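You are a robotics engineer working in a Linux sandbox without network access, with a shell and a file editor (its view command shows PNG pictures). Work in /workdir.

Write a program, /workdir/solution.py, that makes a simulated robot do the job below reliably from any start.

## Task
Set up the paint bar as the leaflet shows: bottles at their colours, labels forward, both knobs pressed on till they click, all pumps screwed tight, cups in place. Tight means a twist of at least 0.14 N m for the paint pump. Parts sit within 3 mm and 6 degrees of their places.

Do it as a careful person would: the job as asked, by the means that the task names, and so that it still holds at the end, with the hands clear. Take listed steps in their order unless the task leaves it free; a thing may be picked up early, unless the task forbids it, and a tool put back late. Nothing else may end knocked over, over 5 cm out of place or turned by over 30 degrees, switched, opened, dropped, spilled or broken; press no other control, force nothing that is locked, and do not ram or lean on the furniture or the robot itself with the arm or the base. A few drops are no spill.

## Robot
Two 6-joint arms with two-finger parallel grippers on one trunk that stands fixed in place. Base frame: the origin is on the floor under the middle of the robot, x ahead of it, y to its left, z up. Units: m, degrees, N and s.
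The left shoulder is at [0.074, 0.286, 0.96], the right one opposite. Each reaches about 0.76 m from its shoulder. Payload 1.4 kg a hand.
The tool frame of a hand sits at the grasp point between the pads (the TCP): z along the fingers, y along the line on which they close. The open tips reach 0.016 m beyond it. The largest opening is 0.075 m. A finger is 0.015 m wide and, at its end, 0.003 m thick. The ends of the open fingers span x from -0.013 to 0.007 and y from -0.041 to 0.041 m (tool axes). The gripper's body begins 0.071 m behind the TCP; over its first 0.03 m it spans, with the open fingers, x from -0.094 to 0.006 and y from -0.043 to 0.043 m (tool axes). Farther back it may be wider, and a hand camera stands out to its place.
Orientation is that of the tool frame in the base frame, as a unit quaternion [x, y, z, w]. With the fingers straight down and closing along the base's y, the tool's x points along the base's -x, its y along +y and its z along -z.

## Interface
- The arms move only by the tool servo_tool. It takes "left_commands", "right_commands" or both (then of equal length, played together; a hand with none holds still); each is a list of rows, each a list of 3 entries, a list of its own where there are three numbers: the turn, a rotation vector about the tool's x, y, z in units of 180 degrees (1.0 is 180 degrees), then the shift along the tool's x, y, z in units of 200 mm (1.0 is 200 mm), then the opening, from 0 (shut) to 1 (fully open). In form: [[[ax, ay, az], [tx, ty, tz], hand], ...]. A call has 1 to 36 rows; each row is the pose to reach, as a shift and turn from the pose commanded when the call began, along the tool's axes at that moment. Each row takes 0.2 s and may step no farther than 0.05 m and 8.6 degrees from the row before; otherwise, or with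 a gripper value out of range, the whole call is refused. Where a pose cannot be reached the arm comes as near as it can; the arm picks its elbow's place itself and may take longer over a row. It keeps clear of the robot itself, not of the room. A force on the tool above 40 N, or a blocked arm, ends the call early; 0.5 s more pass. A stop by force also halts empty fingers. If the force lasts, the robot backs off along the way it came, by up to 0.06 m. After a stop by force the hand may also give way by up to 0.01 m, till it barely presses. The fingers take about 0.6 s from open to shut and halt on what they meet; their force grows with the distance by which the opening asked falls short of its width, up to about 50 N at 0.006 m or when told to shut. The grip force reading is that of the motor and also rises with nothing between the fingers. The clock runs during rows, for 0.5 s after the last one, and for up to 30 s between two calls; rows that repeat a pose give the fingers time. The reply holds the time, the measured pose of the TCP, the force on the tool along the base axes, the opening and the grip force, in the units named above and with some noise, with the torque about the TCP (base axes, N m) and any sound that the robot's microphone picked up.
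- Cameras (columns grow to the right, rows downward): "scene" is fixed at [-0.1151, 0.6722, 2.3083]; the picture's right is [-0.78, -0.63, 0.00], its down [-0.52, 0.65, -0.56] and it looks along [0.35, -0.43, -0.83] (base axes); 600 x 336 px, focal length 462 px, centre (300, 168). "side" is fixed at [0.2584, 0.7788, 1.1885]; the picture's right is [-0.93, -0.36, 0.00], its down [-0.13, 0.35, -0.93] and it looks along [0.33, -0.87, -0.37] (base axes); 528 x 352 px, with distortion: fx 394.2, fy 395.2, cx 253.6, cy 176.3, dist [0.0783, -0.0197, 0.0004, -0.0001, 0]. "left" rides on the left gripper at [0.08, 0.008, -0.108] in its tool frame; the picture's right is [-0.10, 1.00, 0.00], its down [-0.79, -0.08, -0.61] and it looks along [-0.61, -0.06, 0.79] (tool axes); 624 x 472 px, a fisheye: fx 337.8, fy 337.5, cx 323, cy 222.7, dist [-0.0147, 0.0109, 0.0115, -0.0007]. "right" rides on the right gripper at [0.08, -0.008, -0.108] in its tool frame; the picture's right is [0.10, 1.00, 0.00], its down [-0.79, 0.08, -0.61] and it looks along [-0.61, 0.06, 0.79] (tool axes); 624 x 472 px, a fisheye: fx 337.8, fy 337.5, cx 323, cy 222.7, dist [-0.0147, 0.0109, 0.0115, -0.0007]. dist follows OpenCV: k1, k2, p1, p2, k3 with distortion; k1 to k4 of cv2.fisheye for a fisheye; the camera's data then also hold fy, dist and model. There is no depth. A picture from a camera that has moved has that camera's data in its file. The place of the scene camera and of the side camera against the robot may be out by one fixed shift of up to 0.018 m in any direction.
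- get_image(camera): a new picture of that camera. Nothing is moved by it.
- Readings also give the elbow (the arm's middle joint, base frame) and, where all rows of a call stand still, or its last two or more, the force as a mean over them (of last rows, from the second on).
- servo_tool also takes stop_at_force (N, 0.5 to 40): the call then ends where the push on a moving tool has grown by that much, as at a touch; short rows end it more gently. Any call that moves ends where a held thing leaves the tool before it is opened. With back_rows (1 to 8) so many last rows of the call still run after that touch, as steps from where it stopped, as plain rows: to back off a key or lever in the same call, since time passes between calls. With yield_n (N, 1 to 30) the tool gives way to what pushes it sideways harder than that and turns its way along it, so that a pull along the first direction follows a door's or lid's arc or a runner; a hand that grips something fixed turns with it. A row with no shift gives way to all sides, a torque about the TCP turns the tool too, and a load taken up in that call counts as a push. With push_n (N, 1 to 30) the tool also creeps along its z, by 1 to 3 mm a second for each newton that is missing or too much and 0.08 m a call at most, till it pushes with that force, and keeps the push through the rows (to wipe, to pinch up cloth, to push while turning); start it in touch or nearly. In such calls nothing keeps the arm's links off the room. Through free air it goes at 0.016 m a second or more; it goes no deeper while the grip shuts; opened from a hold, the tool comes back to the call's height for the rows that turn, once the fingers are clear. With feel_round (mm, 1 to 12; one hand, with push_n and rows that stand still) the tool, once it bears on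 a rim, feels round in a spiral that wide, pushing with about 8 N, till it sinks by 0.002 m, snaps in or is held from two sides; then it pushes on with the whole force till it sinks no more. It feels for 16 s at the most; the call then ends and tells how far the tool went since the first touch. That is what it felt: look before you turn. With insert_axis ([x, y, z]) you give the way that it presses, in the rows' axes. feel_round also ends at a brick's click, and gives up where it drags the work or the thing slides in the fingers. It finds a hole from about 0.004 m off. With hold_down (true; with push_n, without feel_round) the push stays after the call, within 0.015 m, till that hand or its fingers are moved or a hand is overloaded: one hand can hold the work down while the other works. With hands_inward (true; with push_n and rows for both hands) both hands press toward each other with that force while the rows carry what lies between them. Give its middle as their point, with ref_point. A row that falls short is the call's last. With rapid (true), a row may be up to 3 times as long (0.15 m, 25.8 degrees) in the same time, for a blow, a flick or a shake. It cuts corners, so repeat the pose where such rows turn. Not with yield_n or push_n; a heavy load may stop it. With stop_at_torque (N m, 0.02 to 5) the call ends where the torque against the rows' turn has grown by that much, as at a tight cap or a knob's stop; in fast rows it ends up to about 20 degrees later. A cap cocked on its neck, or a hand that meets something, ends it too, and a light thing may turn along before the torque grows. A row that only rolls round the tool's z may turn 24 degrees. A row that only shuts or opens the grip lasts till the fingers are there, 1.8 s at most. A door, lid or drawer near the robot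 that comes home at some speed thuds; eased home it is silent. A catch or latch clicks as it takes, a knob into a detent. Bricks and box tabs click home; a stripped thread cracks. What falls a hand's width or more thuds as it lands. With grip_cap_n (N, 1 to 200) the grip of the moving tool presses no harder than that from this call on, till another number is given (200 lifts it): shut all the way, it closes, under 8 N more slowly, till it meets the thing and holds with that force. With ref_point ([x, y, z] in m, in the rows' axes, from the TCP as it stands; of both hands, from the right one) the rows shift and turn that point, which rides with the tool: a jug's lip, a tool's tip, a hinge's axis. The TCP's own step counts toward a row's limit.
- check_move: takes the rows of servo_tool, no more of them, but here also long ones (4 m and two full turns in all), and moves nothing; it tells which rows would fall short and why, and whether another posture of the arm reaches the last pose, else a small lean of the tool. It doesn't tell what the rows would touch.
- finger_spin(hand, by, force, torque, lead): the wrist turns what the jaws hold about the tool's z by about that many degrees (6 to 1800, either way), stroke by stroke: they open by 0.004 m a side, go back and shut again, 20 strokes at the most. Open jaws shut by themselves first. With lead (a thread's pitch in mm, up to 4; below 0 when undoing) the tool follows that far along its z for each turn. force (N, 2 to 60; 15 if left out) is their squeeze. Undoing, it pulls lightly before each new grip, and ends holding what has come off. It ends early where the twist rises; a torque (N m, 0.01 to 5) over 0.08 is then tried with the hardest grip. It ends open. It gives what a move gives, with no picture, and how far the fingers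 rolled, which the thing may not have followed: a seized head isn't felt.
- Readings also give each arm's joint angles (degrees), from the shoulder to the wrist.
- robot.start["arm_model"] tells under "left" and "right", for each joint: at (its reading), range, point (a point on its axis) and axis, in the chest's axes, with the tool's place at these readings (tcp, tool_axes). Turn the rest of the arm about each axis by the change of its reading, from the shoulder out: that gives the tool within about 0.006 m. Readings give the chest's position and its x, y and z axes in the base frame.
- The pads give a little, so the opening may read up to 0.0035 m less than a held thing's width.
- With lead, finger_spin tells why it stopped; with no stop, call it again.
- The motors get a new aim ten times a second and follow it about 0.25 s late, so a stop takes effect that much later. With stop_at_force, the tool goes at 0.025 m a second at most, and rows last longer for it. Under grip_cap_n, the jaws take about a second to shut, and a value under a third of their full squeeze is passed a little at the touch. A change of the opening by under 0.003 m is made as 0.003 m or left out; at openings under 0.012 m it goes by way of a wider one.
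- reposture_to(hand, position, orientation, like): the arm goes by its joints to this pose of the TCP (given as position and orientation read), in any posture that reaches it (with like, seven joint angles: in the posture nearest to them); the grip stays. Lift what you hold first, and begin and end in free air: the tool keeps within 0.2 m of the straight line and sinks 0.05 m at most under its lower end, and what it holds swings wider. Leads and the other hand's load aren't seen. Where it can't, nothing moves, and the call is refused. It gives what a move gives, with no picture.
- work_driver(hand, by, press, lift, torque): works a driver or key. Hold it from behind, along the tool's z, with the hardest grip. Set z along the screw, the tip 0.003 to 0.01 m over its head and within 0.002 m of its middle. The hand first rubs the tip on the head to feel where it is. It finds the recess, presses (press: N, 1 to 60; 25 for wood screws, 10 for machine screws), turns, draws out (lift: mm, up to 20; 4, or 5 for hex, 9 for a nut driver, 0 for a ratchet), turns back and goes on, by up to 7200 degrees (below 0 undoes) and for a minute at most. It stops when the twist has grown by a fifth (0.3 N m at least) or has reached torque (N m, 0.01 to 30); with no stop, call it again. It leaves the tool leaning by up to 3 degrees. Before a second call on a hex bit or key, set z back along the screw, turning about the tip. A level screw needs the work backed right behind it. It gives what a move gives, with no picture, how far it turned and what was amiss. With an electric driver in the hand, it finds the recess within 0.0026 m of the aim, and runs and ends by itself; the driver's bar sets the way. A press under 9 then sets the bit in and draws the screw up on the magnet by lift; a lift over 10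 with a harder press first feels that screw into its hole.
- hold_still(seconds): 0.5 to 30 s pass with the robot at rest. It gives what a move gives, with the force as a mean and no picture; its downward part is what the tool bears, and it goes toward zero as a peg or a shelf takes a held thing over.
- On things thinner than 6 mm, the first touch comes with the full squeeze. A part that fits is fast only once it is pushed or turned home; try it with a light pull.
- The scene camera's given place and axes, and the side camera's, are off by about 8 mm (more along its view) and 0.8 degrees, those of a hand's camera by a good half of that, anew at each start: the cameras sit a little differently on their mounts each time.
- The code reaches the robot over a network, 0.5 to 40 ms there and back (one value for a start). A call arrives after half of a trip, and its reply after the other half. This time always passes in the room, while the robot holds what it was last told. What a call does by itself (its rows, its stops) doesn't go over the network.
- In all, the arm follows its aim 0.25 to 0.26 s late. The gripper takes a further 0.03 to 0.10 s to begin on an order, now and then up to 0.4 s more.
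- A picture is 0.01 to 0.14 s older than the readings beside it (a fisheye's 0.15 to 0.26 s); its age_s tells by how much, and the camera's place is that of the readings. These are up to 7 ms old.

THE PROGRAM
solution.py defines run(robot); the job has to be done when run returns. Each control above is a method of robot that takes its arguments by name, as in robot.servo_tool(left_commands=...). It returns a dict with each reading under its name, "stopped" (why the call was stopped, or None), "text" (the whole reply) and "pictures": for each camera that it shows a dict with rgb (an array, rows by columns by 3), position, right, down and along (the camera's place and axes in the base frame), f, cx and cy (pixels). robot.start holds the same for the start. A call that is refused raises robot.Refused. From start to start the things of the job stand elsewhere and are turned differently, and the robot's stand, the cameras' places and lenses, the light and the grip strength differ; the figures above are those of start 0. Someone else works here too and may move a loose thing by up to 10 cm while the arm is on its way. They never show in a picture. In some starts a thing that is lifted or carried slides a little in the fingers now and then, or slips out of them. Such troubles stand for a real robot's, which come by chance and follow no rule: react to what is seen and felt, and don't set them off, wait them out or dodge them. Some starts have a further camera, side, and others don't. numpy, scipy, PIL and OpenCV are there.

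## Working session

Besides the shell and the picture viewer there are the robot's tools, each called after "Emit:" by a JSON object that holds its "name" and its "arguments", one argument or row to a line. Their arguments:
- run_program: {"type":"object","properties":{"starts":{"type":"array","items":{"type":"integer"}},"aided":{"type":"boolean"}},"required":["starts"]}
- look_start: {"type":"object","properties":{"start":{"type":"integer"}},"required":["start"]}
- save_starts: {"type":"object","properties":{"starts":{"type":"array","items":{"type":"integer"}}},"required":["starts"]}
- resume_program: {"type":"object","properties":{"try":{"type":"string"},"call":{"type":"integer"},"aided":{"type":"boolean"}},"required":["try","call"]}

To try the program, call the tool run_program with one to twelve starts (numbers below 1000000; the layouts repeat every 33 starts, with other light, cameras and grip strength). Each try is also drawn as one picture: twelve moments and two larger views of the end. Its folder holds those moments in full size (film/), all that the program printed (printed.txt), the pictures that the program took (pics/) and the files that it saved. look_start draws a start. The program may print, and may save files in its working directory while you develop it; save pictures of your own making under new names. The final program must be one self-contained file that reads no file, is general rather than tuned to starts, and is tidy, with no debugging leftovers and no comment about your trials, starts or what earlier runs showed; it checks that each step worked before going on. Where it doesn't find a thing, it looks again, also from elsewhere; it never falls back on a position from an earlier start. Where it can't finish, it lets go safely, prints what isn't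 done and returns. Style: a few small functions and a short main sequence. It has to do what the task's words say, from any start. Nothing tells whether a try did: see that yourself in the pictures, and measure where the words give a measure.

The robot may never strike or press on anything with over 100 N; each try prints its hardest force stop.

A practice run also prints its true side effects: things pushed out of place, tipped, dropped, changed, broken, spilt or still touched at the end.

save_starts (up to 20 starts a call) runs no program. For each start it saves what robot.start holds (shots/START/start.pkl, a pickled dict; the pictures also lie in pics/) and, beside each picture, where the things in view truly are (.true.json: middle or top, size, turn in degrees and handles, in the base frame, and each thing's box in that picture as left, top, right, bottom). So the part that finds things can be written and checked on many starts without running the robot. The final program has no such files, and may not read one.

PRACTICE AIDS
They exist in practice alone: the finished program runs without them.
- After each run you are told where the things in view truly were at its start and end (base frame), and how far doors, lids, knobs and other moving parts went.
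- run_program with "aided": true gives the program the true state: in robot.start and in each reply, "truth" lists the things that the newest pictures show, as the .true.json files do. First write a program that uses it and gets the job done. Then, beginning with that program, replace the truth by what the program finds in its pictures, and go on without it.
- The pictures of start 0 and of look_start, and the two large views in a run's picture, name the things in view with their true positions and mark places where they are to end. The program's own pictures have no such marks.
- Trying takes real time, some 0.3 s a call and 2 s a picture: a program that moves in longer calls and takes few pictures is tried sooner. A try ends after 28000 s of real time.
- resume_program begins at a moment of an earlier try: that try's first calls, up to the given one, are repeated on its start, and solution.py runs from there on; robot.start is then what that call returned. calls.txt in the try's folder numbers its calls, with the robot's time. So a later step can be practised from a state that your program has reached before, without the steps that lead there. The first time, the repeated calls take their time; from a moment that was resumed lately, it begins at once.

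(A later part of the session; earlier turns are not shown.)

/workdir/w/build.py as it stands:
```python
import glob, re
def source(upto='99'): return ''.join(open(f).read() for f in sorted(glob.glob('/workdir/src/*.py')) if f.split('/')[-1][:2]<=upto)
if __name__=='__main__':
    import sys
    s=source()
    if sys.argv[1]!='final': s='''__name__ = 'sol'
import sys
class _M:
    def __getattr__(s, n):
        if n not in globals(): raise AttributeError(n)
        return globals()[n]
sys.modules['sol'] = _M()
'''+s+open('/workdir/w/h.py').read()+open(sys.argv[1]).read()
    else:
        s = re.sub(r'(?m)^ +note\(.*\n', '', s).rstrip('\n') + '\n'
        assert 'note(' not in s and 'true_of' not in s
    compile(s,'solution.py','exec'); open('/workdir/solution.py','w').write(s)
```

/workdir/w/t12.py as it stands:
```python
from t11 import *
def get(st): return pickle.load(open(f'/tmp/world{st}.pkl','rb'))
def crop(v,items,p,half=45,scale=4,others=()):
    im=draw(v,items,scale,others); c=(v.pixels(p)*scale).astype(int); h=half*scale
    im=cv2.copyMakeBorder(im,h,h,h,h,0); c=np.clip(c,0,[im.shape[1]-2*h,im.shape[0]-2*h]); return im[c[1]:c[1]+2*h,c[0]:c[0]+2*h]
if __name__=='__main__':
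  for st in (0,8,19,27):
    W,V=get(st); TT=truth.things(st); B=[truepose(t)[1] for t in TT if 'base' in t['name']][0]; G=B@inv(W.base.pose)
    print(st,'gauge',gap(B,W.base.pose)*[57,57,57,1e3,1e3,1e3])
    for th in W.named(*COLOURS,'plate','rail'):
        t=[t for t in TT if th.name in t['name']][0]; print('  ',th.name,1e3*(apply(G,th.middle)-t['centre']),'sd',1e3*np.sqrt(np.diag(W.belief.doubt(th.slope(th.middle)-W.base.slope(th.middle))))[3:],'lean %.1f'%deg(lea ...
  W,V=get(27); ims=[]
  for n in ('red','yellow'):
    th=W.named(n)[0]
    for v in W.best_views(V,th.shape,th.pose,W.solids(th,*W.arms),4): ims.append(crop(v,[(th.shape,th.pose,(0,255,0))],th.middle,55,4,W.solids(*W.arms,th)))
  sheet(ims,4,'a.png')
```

```bash
cd /workdir/w; ls ../runs/*/ck_survey.pkl | sed 's/.*runs\///; s/\/ck.*//' | awk -F_start '{a[$2%33]=$1":"$2":survey"} END{for(k=0;k<33;k++) print k, a[k]}' > /tmp/l33.txt; A=$(awk '$1==0||$1==6||$1==12||$1==7{print $2}' /tmp/l33.txt); B=$(awk '$1==20||$1==26||$1==28||$1==29{print $2}' /tmp/l33.txt); (timeout 560 python dry.py $A > d1.txt 2>&1 &); timeout 560 python dry.py $B > d2.txt 2>&1; sleep 5; cut -c1-700 d1.txt d2.txt
```

```text
025:66:survey ba:r2.1/t29/w16 wh:l2.8/t60/w22 ye:l1.4/t30/w22 re:l4.8/t75/w22 bl:l1.9/t45/w22 pl:r2.1/t10/w42 kn:r2.3/t36/w18 kn:l0.9/t15/w0 kn:r4.8/t37/w18 kn:l4.1/t10/w18 kn:r0.8/t10/w0 pu:r1.9/t30/w33 (l140) (l150) (l150) (r140) (r140) pu:r2.9/t10/w12 pu:r2.7/t20/w33 (r170) (r200) (r160) (r200) pu:r3.7/t33/w12 pu:r3.4/t20/w33 (r160) (r200) (r160) (r200) pu:r4.0/t49/w18 pu:r2.6/t40/w33 (r220) (r220) (r180) (r200) ra:l2.9/t45/w32 cu:l2.5/t46/w38 cu:l2.1/t45/w38 cu:l2.1/t30/w38 cu:l2.1/t30/w38 | sim 1392 s, 689 calls, cpu 72
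024:72:survey ba:r4.0/t0/w11 wh:l3.3/t45/w22 ye:l1.4/t30/w22 re:l2.9/t60/w22 bl:l1.7/t45/w22 pl:r1.7/t19/w42 kn:r3.2/t9/w18 kn:l0.9/t15/w0 kn:r3.2/t18/w18 kn:r0.8/t15/w0 pu:r1.9/t40/w33 (l150) (l160) (l160) (l160) (l220) pu:r2.8/t29/w12 pu:r3.2/t20/w33 (r150) (r160) (r160) (r170) (l110) pu:r4.8/t54/w12 pu:l3.6/t21/w33 (r160) (r200) (r160) (r200) pu:r10.4/t48/w10 pu:r2.9/t40/w33 (r130) (r160) (r200) (r160) (r200) ra:l2.8/t45/w32 cu:l2.4/t46/w38 cu:l2.3/t45/w38 cu:l2.0/t29/w38 cu:l2.2/t29/w38 | sim 1422 s, 702 calls, cpu 77
025:73:survey ba:l1.4/t0/w16 wh:l2.4/t60/w22 wh:l1.5/t29/w22 ye:l1.4/t30/w22 re:l1.7/t44/w22 bl:l1.5/t30/w22 pl:l3.3/t10/w42 kn:l2.1/t37/w18 kn:l0.8/t10/w0 kn:r4.3/t2/w29 kn:r2.4/t20/w18 kn:l0.9/t15/w0 pu:r2.4/t36/w12 pu:l2.7/t30/w33 (l220) (l220) (l150) (l210) pu:r2.4/t55/w33 (l190) (l160) (l200) (l160) pu:l4.9/t51/w33 (l220) (l220) (l170) (l180) pu:r3.6/t5/w18 pu:r4.1/t5/w33 (l170) (l160) (l210) (l150) (l210) ra:l3.9/t15/w6 ra:l3.8/t29/w6 cu:l2.0/t15/w38 cu:l2.6/t46/w38 cu:l3.0/t14/w38 cu:l2.0/t30/w38 | sim 1498 s, 718 calls, cpu 103
025:78:survey ba:r2.5/t29/w16 wh:l2.1/t45/w22 ye:l1.4/t30/w22 re:l2.7/t60/w22 bl:l1.7/t44/w22 pl:r1.7/t19/w42 kn:r1.8/t42/w18 kn:l0.9/t15/w0 kn:r5.7/t36/w18 kn:l4.0/t10/w18 kn:r0.8/t15/w0 pu:r3.9/t23/w12 pu:r3.2/t20/w33 (l220) (l220) (l150) (l220) pu:r4.0/t25/w6 pu:r2.6/t10/w33 (r140) (r140) (l110) (l150) (r130) (r140) pu:r3.4/t49/w18 pu:r3.4/t35/w33 (r170) (r200) (r160) (r200) pu:r6.1/t29/w21 pu:r2.8/t40/w33 (r120) (r160) (r200) (r160) (r200) ra:l2.9/t45/w32 cu:l2.1/t45/w38 cu:l2.1/t46/w38 cu:l2.1/t31/w38 cu:l2.2/t45/w38 | sim 1489 s, 740 calls, cpu 92
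024:86:survey ba:r2.5/t29/w16 wh:l2.1/t45/w22 ye:l1.5/t30/w22 re:l2.0/t44/w22 bl:l1.7/t45/w22 pl:r1.7/t20/w42 kn:r1.6/t42/w18 kn:l0.9/t25/w0 kn:r3.1/t20/w18 kn:r0.8/t15/w0 pu:r1.9/t40/w33 (l140) (l140) (r110) (l120) (l140) (r110) pu:r1.9/t40/w33 (l120) (l130) (r140) (l90) (l130) (r140) pu:r3.5/t21/w6 pu:r2.4/t10/w33 (r170) (r200) (r160) (r180) pu:r5.0/t35/w6 pu:r2.7/t31/w33 (r140) (r200) (r160) (r200) ra:l3.2/t44/w32 cu:l2.2/t46/w38 cu:l1.9/t45/w38 cu:l2.0/t45/w38 cu:l2.1/t45/w38 | sim 1389 s, 695 calls, cpu 76
024:92:survey ba:r2.2/t29/w16 wh:l1.8/t45/w22 ye:l1.4/t30/w22 re:l1.7/t44/w22 bl:l1.8/t45/w22 pl:r1.7/t20/w42 kn:r3.1/t27/w18 kn:l0.9/t15/w0 kn:r6.1/t13/w29 kn:r2.2/t40/w18 kn:r0.8/t10/w0 pu:r3.2/t38/w6 pu:l3.7/t42/w33 (r140) (l120) (l150) (l150) (r140) pu:r5.3/t41/w33 (r140) (r230) (r160) (r200) pu:r4.1/t49/w12 pu:r3.5/t17/w33 (r180) (r200) (r160) (r200) pu:r5.5/t37/w6 pu:r2.9/t40/w33 (r220) (r220) (r210) (r160) ra:l2.9/t45/w32 cu:l2.4/t46/w38 cu:l2.2/t46/w38 cu:l2.1/t29/w38 cu:l2.2/t45/w38 | sim 1402 s, 697 calls, cpu 91
025:94:survey ra:l2.1/t14/w6 ba:r2.3/t29/w11 wh:l3.7/t75/w22 wh:l1.4/t29/w22 ye:l1.5/t30/w22 re:l1.7/t44/w22 bl:l1.7/t45/w22 pl:r1.7/t20/w42 kn:r6.5/t28/w18 kn:l0.8/t15/w0 kn:r6.9/t28/w18 kn:l5.2/t30/w18 kn:r0.8/t15/w0 pu:r1.9/t30/w33 (l160) (l200) (l160) (l200) pu:r1.9/t40/w33 (l130) (l140) (r150) (r150) (r150) pu:r4.0/t49/w18 pu:r2.7/t10/w33 (r170) (r200) (r160) (r200) pu:r16.2/t43/w10 pu:r2.7/t50/w33 (r120) (r160) (r200) (r160) (r200) ra:l3.6/t29/w6 cu:l2.2/t45/w38 cu:l2.1/t45/w38 cu:l2.1/t30/w38 cu:l2.3/t45/w38 | sim 1450 s, 715 calls, cpu 91
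025:95:survey ba:r2.3/t29/w11 wh:l4.1/t44/w22 ye:l1.4/t30/w22 re:l1.7/t44/w22 bl:l1.6/t29/w22 bl:l1.8/t44/w22 pl:r1.7/t20/w42 kn:r1.6/t42/w18 kn:l0.9/t15/w0 kn:r3.3/t10/w18 kn:r0.8/t10/w0 pu:r1.9/t40/w33 (l140) (l150) (l150) (r140) (r140) pu:r3.2/t7/w18 pu:r3.0/t10/w33 (l130) (r220) (r160) (r200) pu:r3.9/t42/w6 pu:r3.1/t20/w33 (r150) (r200) (r160) (r200) pu:r13.5/t59/w6 pu:r3.0/t41/w33 (r220) (r220) (r160) (r200) ra:l4.5/t15/w6 cu:l2.4/t46/w38 cu:l2.2/t45/w38 cu:l2.1/t29/w38 cu:l2.2/t29/w38 | sim 1418 s, 698 calls, cpu 84
```

```bash
cd /workdir; cp -r src w/src_027; python w/build.py final; cp solution.py w/final_027.py; wc solution.py; python -m pyflakes solution.py 2>&1 | head; grep -n "open(\|pickle\|truth" solution.py; head -14 solution.py
```

```text
  2407  15325 122980 solution.py
python3.13: No module named pyflakes
"""Sets up the paint bar in the leaflet's order: bottles, neck plate, knobs, pumps, cup rail, cups."""
from collections import namedtuple
from contextlib import suppress
from functools import cached_property

import cv2
import numpy as np
from scipy.sparse.csgraph import dijkstra
from scipy.spatial.distance import cdist
from scipy.spatial.transform import Rotation

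cv2.setNumThreads(1)

# ---------------------------------------------------------------- poses
```

Emit:
{"name": "run_program", "arguments": {
  "starts": [100,101,102,103,104,105,106,107,108,109]
}}

```text
start 100: the program ran to its end; ended at 1975 s after 1445 calls; force stops 0; side effects: none; picture: runs/027_start100/film.png
truly, at the start (base frame, m): paint bar base middle [0.448, -0.038, 0.816], turned -90.0 degrees; white paint bottle middle [0.611, 0.246, 0.808], turned -17.0 degrees; portion cup middle [0.384, 0.355, 0.762], turned 158.0 degrees; yellow paint bottle middle [0.46, 0.269, 0.814], turned -89.0 degrees; portion cup middle [0.383, 0.255, 0.762], turned 4.0 degrees; red paint bottle middle [0.525, 0.363, 0.814], turned -87.0 degrees; portion cup middle [0.29, 0.363, 0.762], turned -90.0 degrees; blue paint bottle middle [0.45, 0.355, 0.814], turned -13.0 degrees; portion cup middle [0.29, 0.283, 0.762], turned -90.0 degrees; neck plate middle [0.411, -0.248, 0.758], turned 0.0 degrees; cup rail middle [0.303, 0.119, 0.753], turned 97.0 degrees; paint pump middle [0.285, -0.382, 0.758], turned -132.0 degrees; paint pump middle [0.369, -0.371, 0.761], turned -163.0 degrees; paint pump middle [0.488, -0.354, 0.761], turned 166.0 degrees; paint pump middle [0.641, -0.39, 0.749], turned -7.0 degrees; post knob middle [0.305, -0.317, 0.761], turned -90.0 degrees
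truly, at the end (base frame, m): paint bar base middle [0.403, -0.03, 0.816], turned -91.0 degrees; white paint bottle middle [0.436, 0.068, 0.816], turned -92.0 degrees; portion cup middle [0.375, -0.128, 0.778], turned -162.0 degrees; yellow paint bottle middle [0.435, 0.002, 0.816], turned -92.0 degrees; portion cup middle [0.375, -0.063, 0.778], turned 137.0 degrees; red paint bottle middle [0.434, -0.064, 0.816], turned -92.0 degrees; portion cup middle [0.375, 0.004, 0.778], turned 7.0 degrees; blue paint bottle middle [0.433, -0.13, 0.816], turned -92.0 degrees; portion cup middle [0.377, 0.068, 0.778], turned -166.0 degrees; neck plate middle [0.435, -0.031, 0.861], turned 89.0 degrees; cup rail middle [0.376, -0.03, 0.766], turned 89.0 degrees; paint pump middle [0.436, -0.059, 0.842], turned 162.0 degrees; paint pump middle [0.435, 0.074, 0.842], turned -177.0 degrees; paint pump middle [0.436, 0.007, 0.842], turned 162.0 degrees; paint pump middle [0.432, -0.125, 0.842], turned -171.0 degrees; post knob middle [0.436, 0.112, 0.881], turned 5.0 degrees
Setback: the rail is not where it was
Setback: the right arm was stopped in row 6 (right hand): the held thing left the tool; the commanded pose is now the measured one
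The paint bar is set up.

start 101: the program ran to its end; ended at 2200 s after 1585 calls; force stops 0; side effects: none; picture: runs/027_start101/film.png
truly, at the start (base frame, m): paint bar base middle [0.453, -0.077, 0.816], turned -90.0 degrees; white paint bottle middle [0.618, 0.222, 0.808], turned 54.0 degrees; portion cup middle [0.36, 0.313, 0.762], turned -90.0 degrees; yellow paint bottle middle [0.434, 0.201, 0.814], turned 4.0 degrees; portion cup middle [0.372, 0.199, 0.762], turned -8.0 degrees; red paint bottle middle [0.525, 0.313, 0.814], turned -87.0 degrees; portion cup middle [0.29, 0.313, 0.762], turned -90.0 degrees; blue paint bottle middle [0.435, 0.313, 0.814], turned -96.0 degrees; portion cup middle [0.266, 0.232, 0.762], turned -149.0 degrees; neck plate middle [0.421, -0.294, 0.758], turned -1.0 degrees; cup rail middle [0.41, 0.137, 0.754], turned 0.0 degrees; paint pump middle [0.283, -0.49, 0.761], turned 94.0 degrees; paint pump middle [0.43, -0.493, 0.755], turned -13.0 degrees; paint pump middle [0.475, -0.4, 0.761], turned 5.0 degrees; paint pump middle [0.572, -0.417, 0.762], turned -48.0 degrees; post knob middle [0.336, -0.383, 0.755], turned -118.0 degrees
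truly, at the end (base frame, m): paint bar base middle [0.386, -0.081, 0.816], turned -90.0 degrees; white paint bottle middle [0.417, 0.018, 0.816], turned -91.0 degrees; portion cup middle [0.358, -0.113, 0.778], turned -179.0 degrees; yellow paint bottle middle [0.417, -0.048, 0.816], turned -91.0 degrees; portion cup middle [0.359, -0.178, 0.778], turned -70.0 degrees; red paint bottle middle [0.417, -0.114, 0.816], turned -91.0 degrees; portion cup middle [0.358, -0.047, 0.778], turned 37.0 degrees; blue paint bottle middle [0.417, -0.18, 0.816], turned -92.0 degrees; portion cup middle [0.358, 0.019, 0.778], turned -23.0 degrees; neck plate middle [0.416, -0.081, 0.861], turned 90.0 degrees; cup rail middle [0.358, -0.08, 0.766], turned 90.0 degrees; paint pump middle [0.417, 0.023, 0.842], turned -177.0 degrees; paint pump middle [0.42, -0.11, 0.842], turned 140.0 degrees; paint pump middle [0.42, -0.043, 0.842], turned 153.0 degrees; paint pump middle [0.412, -0.179, 0.842], turned -105.0 degrees; post knob middle [0.417, -0.224, 0.881], turned -167.0 degrees
Setback: the right arm has met something
The paint bar is set up.

start 102: the program ran to its end; ended at 5642 s after 3216 calls; force stops 0; side effects: none; picture: runs/027_start102/film.png
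truly, at the start (base frame, m): paint bar base middle [0.556, -0.137, 0.816], turned -176.0 degrees; white paint bottle middle [0.67, 0.212, 0.814], turned 130.0 degrees; portion cup middle [0.497, 0.31, 0.762], turned -88.0 degrees; yellow paint bottle middle [0.576, 0.225, 0.814], turned -92.0 degrees; portion cup middle [0.485, 0.228, 0.762], turned 127.0 degrees; red paint bottle middle [0.773, 0.232, 0.808], turned -7.0 degrees; portion cup middle [0.42, 0.338, 0.762], turned 63.0 degrees; blue paint bottle middle [0.572, 0.295, 0.814], turned -113.0 degrees; portion cup middle [0.415, 0.207, 0.762], turned -39.0 degrees; neck plate middle [0.561, -0.298, 0.758], turned 0.0 degrees; cup rail middle [0.512, 0.068, 0.752], turned -14.0 degrees; paint pump middle [0.427, -0.427, 0.761], turned -178.0 degrees; paint pump middle [0.55, -0.529, 0.749], turned -79.0 degrees; paint pump middle [0.662, -0.486, 0.761], turned -178.0 degrees; paint pump middle [0.742, -0.423, 0.757], turned 4.0 degrees; post knob middle [0.477, -0.391, 0.755], turned -133.0 degrees
truly, at the end (base frame, m): paint bar base middle [0.447, -0.08, 0.816], turned -90.0 degrees; white paint bottle middle [0.478, 0.019, 0.816], turned -91.0 degrees; portion cup middle [0.42, -0.047, 0.778], turned -126.0 degrees; yellow paint bottle middle [0.478, -0.047, 0.816], turned -91.0 degrees; portion cup middle [0.296, -0.709, 0.017], turned -100.0 degrees; red paint bottle middle [0.479, -0.113, 0.816], turned -91.0 degrees; portion cup middle [0.42, -0.112, 0.778], turned 107.0 degrees; blue paint bottle middle [0.479, -0.179, 0.816], turned -91.0 degrees; portion cup middle [0.42, -0.178, 0.778], turned -94.0 degrees; neck plate middle [0.479, -0.08, 0.861], turned 90.0 degrees; cup rail middle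 [0.42, -0.08, 0.766], turned 90.0 degrees; paint pump middle [0.48, -0.042, 0.842], turned 159.0 degrees; paint pump middle [0.476, 0.024, 0.842], turned -163.0 degrees; paint pump middle [0.483, -0.175, 0.842], turned 136.0 degrees; paint pump middle [0.48, -0.108, 0.842], turned 161.0 degrees; post knob middle [0.477, 0.063, 0.881], turned 139.0 degrees
Setback: the left arm was stopped in row 5 (left hand): the held thing left the tool; the commanded pose is now the measured one
Setback: the left arm was stopped in row 9 (left hand): the held thing left the tool; the commanded pose is now the measured one
Setback: the blue is not where it was
Setback: the fingers missed the pump
Setback: the fingers missed the pump
Setback: the left arm was stopped in row 5 (left hand): the held thing left the tool; the commanded pose is now the measured one
Setback: no cup is to be seen
Setback: no cup is to be seen
Setback: no cup is to be seen
Setback: no cup is to be seen
Setback: no cup is to be seen
Setback: no cup is to be seen
Setback: no cup is to be seen
Setback: no cup is to be seen
Setback: no cup is to be seen
Not done: cup

start 103: the program ran to its end; ended at 1515 s after 1203 calls; force stops 0; side effects: none; picture: runs/027_start103/film.png
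truly, at the start (base frame, m): paint bar base middle [0.576, 0.02, 0.816], turned -88.0 degrees; white paint bottle middle [0.625, 0.325, 0.814], turned -85.0 degrees; portion cup middle [0.48, 0.424, 0.762], turned -151.0 degrees; yellow paint bottle middle [0.535, 0.325, 0.814], turned -94.0 degrees; portion cup middle [0.466, 0.322, 0.762], turned 21.0 degrees; red paint bottle middle [0.723, 0.358, 0.808], turned 98.0 degrees; portion cup middle [0.39, 0.413, 0.762], turned -90.0 degrees; blue paint bottle middle [0.563, 0.442, 0.814], turned -42.0 degrees; portion cup middle [0.361, 0.326, 0.762], turned 119.0 degrees; neck plate middle [0.511, -0.198, 0.758], turned 0.0 degrees; cup rail middle [0.51, 0.237, 0.754], turned 0.0 degrees; paint pump middle [0.404, -0.391, 0.761], turned 148.0 degrees; paint pump middle [0.497, -0.307, 0.761], turned -3.0 degrees; paint pump middle [0.548, -0.392, 0.761], turned 91.0 degrees; paint pump middle [0.713, -0.345, 0.755], turned -17.0 degrees; post knob middle [0.387, -0.247, 0.755], turned -119.0 degrees
truly, at the end (base frame, m): paint bar base middle [0.428, 0.016, 0.816], turned -90.0 degrees; white paint bottle middle [0.458, 0.115, 0.816], turned -90.0 degrees; portion cup middle [0.48, 0.424, 0.762], turned -151.0 degrees; yellow paint bottle middle [0.459, 0.049, 0.816], turned -90.0 degrees; portion cup middle [0.466, 0.322, 0.762], turned 21.0 degrees; red paint bottle middle [0.459, -0.017, 0.816], turned -90.0 degrees; portion cup middle [0.39, 0.413, 0.762], turned -90.0 degrees; blue paint bottle middle [0.459, -0.082, 0.816], turned -90.0 degrees; portion cup middle [0.361, 0.326, 0.762], turned 119.0 degrees; neck plate middle [0.458, 0.016, 0.861], turned 90.0 degrees; cup rail middle [0.509,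 0.237, 0.754], turned 0.0 degrees; paint pump middle [0.404, -0.391, 0.761], turned 148.0 degrees; paint pump middle [0.497, -0.307, 0.761], turned -3.0 degrees; paint pump middle [0.548, -0.392, 0.761], turned 91.0 degrees; paint pump middle [0.713, -0.345, 0.755], turned -17.0 degrees; post knob middle [0.459, 0.159, 0.881], turned 68.0 degrees
Setback: the left arm was stopped in row 7 (left hand): the held thing left the tool; the commanded pose is now the measured one
Setback: the red is not where it was
Setback: the right arm was stopped in row 4 (right hand): the held thing left the tool; the commanded pose is now the measured one
Setback: the left arm was stopped in row 1 (left hand): the arm was blocked (hand on something outside); the commanded pose is now the measured one
Setback: the knob does not sit in its seat
Setback: the knob is not where it was
Setback: the knob is not where it was
Setback: the knob is not where it was
Setback: the knob is not where it was
Setback: the knob is not where it was
Setback: the knob is not where it was
Setback: the knob is not where it was
Not done: knob, pump, pump, pump, pump, rail, cup, cup, cup, cup

start 104: the program ran to its end; ended at 2283 s after 1687 calls; force stops 0; side effects: none; picture: runs/027_start104/film.png
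truly, at the start (base frame, m): paint bar base middle [0.548, -0.051, 0.816], turned -173.0 degrees; white paint bottle middle [0.763, 0.186, 0.808], turned 73.0 degrees; portion cup middle [0.486, 0.3, 0.762], turned 124.0 degrees; yellow paint bottle middle [0.57, 0.225, 0.814], turned -91.0 degrees; portion cup middle [0.494, 0.229, 0.762], turned -87.0 degrees; red paint bottle middle [0.771, 0.286, 0.808], turned 66.0 degrees; portion cup middle [0.42, 0.305, 0.762], turned -87.0 degrees; blue paint bottle middle [0.575, 0.305, 0.814], turned 97.0 degrees; portion cup middle [0.424, 0.225, 0.762], turned -87.0 degrees; neck plate middle [0.561, -0.298, 0.758], turned 0.0 degrees; cup rail middle [0.549, 0.136, 0.754], turned 3.0 degrees; paint pump middle [0.457, -0.46, 0.823], turned 0.0 degrees; paint pump middle [0.533, -0.437, 0.761], turned -151.0 degrees; paint pump middle [0.642, -0.403, 0.761], turned -11.0 degrees; paint pump middle [0.708, -0.406, 0.761], turned -151.0 degrees; post knob middle [0.417, -0.359, 0.755], turned 129.0 degrees
truly, at the end (base frame, m): paint bar base middle [0.449, -0.082, 0.816], turned -90.0 degrees; white paint bottle middle [0.479, 0.017, 0.816], turned -91.0 degrees; portion cup middle [0.423, -0.181, 0.778], turned -173.0 degrees; yellow paint bottle middle [0.479, -0.049, 0.816], turned -91.0 degrees; portion cup middle [0.422, -0.116, 0.778], turned -125.0 degrees; red paint bottle middle [0.48, -0.115, 0.816], turned -91.0 degrees; portion cup middle [0.421, 0.017, 0.778], turned -156.0 degrees; blue paint bottle middle [0.48, -0.181, 0.816], turned -91.0 degrees; portion cup middle [0.42, -0.049, 0.778], turned -24.0 degrees; neck plate middle [0.48, -0.083, 0.861], turned 90.0 degrees; cup rail middle [0.421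, -0.082, 0.766], turned 91.0 degrees; paint pump middle [0.483, 0.014, 0.842], turned 56.0 degrees; paint pump middle [0.484, -0.111, 0.842], turned 134.0 degrees; paint pump middle [0.482, -0.045, 0.842], turned 146.0 degrees; paint pump middle [0.475, -0.18, 0.842], turned -99.0 degrees; post knob middle [0.478, 0.061, 0.881], turned 166.0 degrees
Setback: the right arm was stopped in row 2 (right hand): the held thing left the tool; the commanded pose is now the measured one
The paint bar is set up.

start 105: the program ran to its end; ended at 2332 s after 1656 calls; force stops 0; side effects: none; picture: runs/027_start105/film.png
truly, at the start (base frame, m): paint bar base middle [0.505, -0.075, 0.816], turned 87.0 degrees; white paint bottle middle [0.705, 0.211, 0.808], turned -26.0 degrees; portion cup middle [0.44, 0.313, 0.762], turned -90.0 degrees; yellow paint bottle middle [0.547, 0.206, 0.814], turned -22.0 degrees; portion cup middle [0.422, 0.214, 0.762], turned -177.0 degrees; red paint bottle middle [0.724, 0.292, 0.808], turned -104.0 degrees; portion cup middle [0.354, 0.276, 0.762], turned -6.0 degrees; blue paint bottle middle [0.534, 0.322, 0.814], turned -4.0 degrees; portion cup middle [0.36, 0.198, 0.762], turned 115.0 degrees; neck plate middle [0.521, -0.293, 0.758], turned -1.0 degrees; cup rail middle [0.49, 0.137, 0.754], turned 0.0 degrees; paint pump middle [0.397, -0.514, 0.758], turned -112.0 degrees; paint pump middle [0.487, -0.455, 0.823], turned -1.0 degrees; paint pump middle [0.546, -0.481, 0.761], turned 91.0 degrees; paint pump middle [0.693, -0.426, 0.757], turned -9.0 degrees; post knob middle [0.345, -0.334, 0.749], turned 120.0 degrees
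truly, at the end (base frame, m): paint bar base middle [0.404, -0.077, 0.816], turned -90.0 degrees; white paint bottle middle [0.436, 0.021, 0.816], turned -91.0 degrees; portion cup middle [0.377, -0.175, 0.778], turned -35.0 degrees; yellow paint bottle middle [0.435, -0.044, 0.816], turned -91.0 degrees; portion cup middle [0.378, -0.11, 0.778], turned -93.0 degrees; red paint bottle middle [0.435, -0.11, 0.816], turned -92.0 degrees; portion cup middle [0.376, -0.043, 0.778], turned 115.0 degrees; blue paint bottle middle [0.435, -0.176, 0.816], turned -92.0 degrees; portion cup middle [0.376, 0.022, 0.778], turned 78.0 degrees; neck plate middle [0.436, -0.077, 0.861], turned 90.0 degrees; cup rail middle [0.377, -0.077, 0.766], turned 90.0 degrees; paint pump middle [0.439, -0.041, 0.842], turned 127.0 degrees; paint pump middle [0.441, 0.02, 0.842], turned 81.0 degrees; paint pump middle [0.437, -0.106, 0.842], turned 161.0 degrees; paint pump middle [0.43, -0.177, 0.842], turned -81.0 degrees; post knob middle [0.435, -0.22, 0.881], turned 170.0 degrees
Setback: the right arm was stopped in row 7 (right hand): the held thing left the tool; the commanded pose is now the measured one
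Setback: the left arm was stopped in row 1 (left hand): the held thing left the tool; the commanded pose is now the measured one
The paint bar is set up.

start 106: the program ran to its end; ended at 2015 s after 1465 calls; force stops 0; side effects: none; picture: runs/027_start106/film.png
truly, at the start (base frame, m): paint bar base middle [0.425, 0.246, 0.816], turned 179.0 degrees; white paint bottle middle [0.669, 0.561, 0.808], turned 61.0 degrees; portion cup middle [0.399, 0.603, 0.762], turned 4.0 degrees; yellow paint bottle middle [0.48, 0.515, 0.814], turned -96.0 degrees; portion cup middle [0.406, 0.526, 0.762], turned -92.0 degrees; red paint bottle middle [0.573, 0.6, 0.814], turned -89.0 degrees; portion cup middle [0.322, 0.592, 0.762], turned 65.0 degrees; blue paint bottle middle [0.491, 0.616, 0.814], turned 128.0 degrees; portion cup middle [0.336, 0.529, 0.762], turned -92.0 degrees; neck plate middle [0.445, 0.003, 0.758], turned -2.0 degrees; cup rail middle [0.452, 0.428, 0.754], turned -2.0 degrees; paint pump middle [0.307, -0.186, 0.755], turned -91.0 degrees; paint pump middle [0.45, -0.215, 0.753], turned -82.0 degrees; paint pump middle [0.5, -0.112, 0.761], turned -107.0 degrees; paint pump middle [0.606, -0.163, 0.817], turned -70.0 degrees; post knob middle [0.383, -0.037, 0.755], turned 73.0 degrees
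truly, at the end (base frame, m): paint bar base middle [0.401, 0.215, 0.816], turned -90.0 degrees; white paint bottle middle [0.432, 0.314, 0.816], turned -92.0 degrees; portion cup middle [0.373, 0.249, 0.778], turned -70.0 degrees; yellow paint bottle middle [0.432, 0.248, 0.816], turned -92.0 degrees; portion cup middle [0.373, 0.117, 0.778], turned 177.0 degrees; red paint bottle middle [0.432, 0.182, 0.816], turned -92.0 degrees; portion cup middle [0.373, 0.183, 0.778], turned 94.0 degrees; blue paint bottle middle [0.432, 0.116, 0.816], turned -92.0 degrees; portion cup middle [0.375, 0.315, 0.778], turned -113.0 degrees; neck plate middle [0.432, 0.216, 0.861], turned -90.0 degrees; cup rail middle [0.374, 0.216, 0.766], turned -90.0 degrees; paint pump middle [0.428, 0.119, 0.842], turned -125.0 degrees; paint pump middle [0.43, 0.319, 0.842], turned -148.0 degrees; paint pump middle [0.431, 0.188, 0.842], turned -170.0 degrees; paint pump middle [0.429, 0.244, 0.842], turned -42.0 degrees; post knob middle [0.432, 0.358, 0.881], turned 101.0 degrees
The paint bar is set up.

start 107: the program ran to its end; ended at 2243 s after 1549 calls; force stops 0; side effects: none; picture: runs/027_start107/film.png
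truly, at the start (base frame, m): paint bar base middle [0.495, -0.067, 0.816], turned -174.0 degrees; white paint bottle middle [0.615, 0.214, 0.814], turned -87.0 degrees; portion cup middle [0.454, 0.289, 0.762], turned 19.0 degrees; yellow paint bottle middle [0.525, 0.217, 0.814], turned -96.0 degrees; portion cup middle [0.459, 0.193, 0.762], turned -69.0 degrees; red paint bottle middle [0.72, 0.294, 0.808], turned -136.0 degrees; portion cup middle [0.383, 0.309, 0.762], turned -92.0 degrees; blue paint bottle middle [0.544, 0.289, 0.814], turned -101.0 degrees; portion cup middle [0.364, 0.224, 0.762], turned -41.0 degrees; neck plate middle [0.502, -0.305, 0.758], turned 1.0 degrees; cup rail middle [0.509, 0.099, 0.754], turned 179.0 degrees; paint pump middle [0.382, -0.49, 0.761], turned 160.0 degrees; paint pump middle [0.472, -0.468, 0.823], turned 1.0 degrees; paint pump middle [0.568, -0.512, 0.761], turned -105.0 degrees; paint pump middle [0.678, -0.413, 0.757], turned -5.0 degrees; post knob middle [0.384, -0.365, 0.755], turned 116.0 degrees
truly, at the end (base frame, m): paint bar base middle [0.405, -0.086, 0.816], turned -90.0 degrees; white paint bottle middle [0.435, 0.013, 0.816], turned -91.0 degrees; portion cup middle [0.377, -0.119, 0.778], turned 69.0 degrees; yellow paint bottle middle [0.436, -0.053, 0.816], turned -91.0 degrees; portion cup middle [0.378, -0.185, 0.778], turned -126.0 degrees; red paint bottle middle [0.436, -0.119, 0.816], turned -91.0 degrees; portion cup middle [0.377, -0.054, 0.778], turned -4.0 degrees; blue paint bottle middle [0.436, -0.185, 0.816], turned -91.0 degrees; portion cup middle [0.377, 0.013, 0.778], turned 65.0 degrees; neck plate middle [0.435, -0.086, 0.861], turned 90.0 degrees; cup rail middle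 [0.378, -0.087, 0.766], turned 90.0 degrees; paint pump middle [0.438, -0.048, 0.842], turned 155.0 degrees; paint pump middle [0.441, 0.013, 0.842], turned 86.0 degrees; paint pump middle [0.431, -0.184, 0.842], turned -103.0 degrees; paint pump middle [0.43, -0.118, 0.842], turned -97.0 degrees; post knob middle [0.435, 0.057, 0.881], turned 168.0 degrees
Setback: the right arm was stopped in row 9 (right hand): the held thing left the tool; the commanded pose is now the measured one
The paint bar is set up.

start 108: the program ran to its end; ended at 2036 s after 1484 calls; force stops 0; side effects: none; picture: runs/027_start108/film.png
truly, at the start (base frame, m): paint bar base middle [0.556, 0.023, 0.816], turned -86.0 degrees; white paint bottle middle [0.712, 0.333, 0.808], turned -109.0 degrees; portion cup middle [0.46, 0.413, 0.762], turned -90.0 degrees; yellow paint bottle middle [0.544, 0.237, 0.814], turned 170.0 degrees; portion cup middle [0.46, 0.333, 0.762], turned -90.0 degrees; red paint bottle middle [0.712, 0.416, 0.808], turned 9.0 degrees; portion cup middle [0.368, 0.42, 0.762], turned 88.0 degrees; blue paint bottle middle [0.562, 0.408, 0.814], turned 93.0 degrees; portion cup middle [0.39, 0.333, 0.762], turned -90.0 degrees; neck plate middle [0.511, -0.198, 0.758], turned 0.0 degrees; cup rail middle [0.395, 0.156, 0.752], turned 79.0 degrees; paint pump middle [0.396, -0.317, 0.76], turned -77.0 degrees; paint pump middle [0.464, -0.395, 0.761], turned 101.0 degrees; paint pump middle [0.618, -0.395, 0.761], turned -124.0 degrees; paint pump middle [0.677, -0.32, 0.762], turned -106.0 degrees; post knob middle [0.405, -0.267, 0.761], turned -90.0 degrees
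truly, at the end (base frame, m): paint bar base middle [0.41, 0.019, 0.816], turned -90.0 degrees; white paint bottle middle [0.441, 0.118, 0.816], turned -92.0 degrees; portion cup middle [0.382, -0.014, 0.778], turned -77.0 degrees; yellow paint bottle middle [0.441, 0.052, 0.816], turned -92.0 degrees; portion cup middle [0.381, -0.08, 0.778], turned -137.0 degrees; red paint bottle middle [0.441, -0.014, 0.816], turned -92.0 degrees; portion cup middle [0.382, 0.052, 0.778], turned 6.0 degrees; blue paint bottle middle [0.44, -0.08, 0.816], turned -92.0 degrees; portion cup middle [0.384, 0.119, 0.778], turned -144.0 degrees; neck plate middle [0.44, 0.018, 0.861], turned 90.0 degrees; cup rail middle [0.383, 0.02, 0.766], turned 90.0 degrees; paint pump middle [0.437, 0.115, 0.842], turned -59.0 degrees; paint pump middle [0.442, 0.057, 0.842], turned 172.0 degrees; paint pump middle [0.443, -0.01, 0.842], turned 151.0 degrees; paint pump middle [0.436, -0.077, 0.842], turned -132.0 degrees; post knob middle [0.442, 0.162, 0.881], turned 0.0 degrees
The paint bar is set up.

start 109: the program ran to its end; ended at 2184 s after 1509 calls; force stops 0; side effects: none; picture: runs/027_start109/film.png
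truly, at the start (base frame, m): paint bar base middle [0.488, -0.031, 0.816], turned 46.0 degrees; white paint bottle middle [0.727, 0.318, 0.808], turned -175.0 degrees; portion cup middle [0.46, 0.363, 0.762], turned -90.0 degrees; yellow paint bottle middle [0.535, 0.275, 0.814], turned -94.0 degrees; portion cup middle [0.471, 0.276, 0.762], turned 88.0 degrees; red paint bottle middle [0.626, 0.354, 0.814], turned 60.0 degrees; portion cup middle [0.376, 0.384, 0.762], turned 60.0 degrees; blue paint bottle middle [0.535, 0.363, 0.814], turned -96.0 degrees; portion cup middle [0.399, 0.27, 0.762], turned -79.0 degrees; neck plate middle [0.511, -0.248, 0.758], turned 0.0 degrees; cup rail middle [0.51, 0.187, 0.754], turned 0.0 degrees; paint pump middle [0.407, -0.41, 0.823], turned 0.0 degrees; paint pump middle [0.493, -0.431, 0.761], turned 126.0 degrees; paint pump middle [0.522, -0.335, 0.76], turned 86.0 degrees; paint pump middle [0.657, -0.361, 0.77], turned -28.0 degrees; post knob middle [0.359, -0.325, 0.755], turned 16.0 degrees
truly, at the end (base frame, m): paint bar base middle [0.406, -0.032, 0.816], turned -90.0 degrees; white paint bottle middle [0.437, 0.067, 0.816], turned -92.0 degrees; portion cup middle [0.379, -0.065, 0.778], turned -33.0 degrees; yellow paint bottle middle [0.437, 0.001, 0.816], turned -92.0 degrees; portion cup middle [0.379, -0.129, 0.778], turned 34.0 degrees; red paint bottle middle [0.436, -0.065, 0.816], turned -92.0 degrees; portion cup middle [0.379, 0.002, 0.778], turned 150.0 degrees; blue paint bottle middle [0.436, -0.131, 0.816], turned -92.0 degrees; portion cup middle [0.38, 0.068, 0.778], turned 20.0 degrees; neck plate middle [0.437, -0.033, 0.861], turned 90.0 degrees; cup rail middle [0.379, -0.031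, 0.766], turned 90.0 degrees; paint pump middle [0.442, 0.069, 0.842], turned 107.0 degrees; paint pump middle [0.439, -0.06, 0.842], turned 154.0 degrees; paint pump middle [0.439, 0.006, 0.842], turned 161.0 degrees; paint pump middle [0.435, -0.136, 0.842], turned -7.0 degrees; post knob middle [0.438, 0.111, 0.881], turned -140.0 degrees
Setback: the right arm was stopped in row 6 (right hand): the held thing left the tool; the commanded pose is now the measured one
The paint bar is set up.
```

```bash
cd /workdir/runs; ls 027_start102 | head; ls 027_start102/pics | head -5; ls 027_start102/pics | wc -l; head -5 027_start102/calls.txt; grep -v "s servo_tool$\|s get_image$" 027_start10*/calls.txt | cut -c1-200 | head -40; cat 027_start102/pics/$(ls 027_start102/pics | grep json | sed -n 20p)
```

```text
calls.txt
film
film.png
pics
printed.txt
solution.py
000_left.json
000_left.png
000_right.json
000_right.png
000_scene.json
1442
1 1.8 s servo_tool
2 3.6 s servo_tool
3 5.3 s servo_tool
4 6.1 s servo_tool
5 6.1 s get_image
{"position": [0.1729, -0.4371, 1.1169], "right": [0.2531, 0.962, -0.1024], "down": [0.6351, -0.0854, 0.7677], "along": [0.7297, -0.2593, -0.6326], "f": 337.8, "cx": 323.0, "cy": 222.7, "fy": 337.5, "dist": [-0.0147, 0.0109, 0.0115, -0.0007], "model": "fisheye", "age_s": 0.235}
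```

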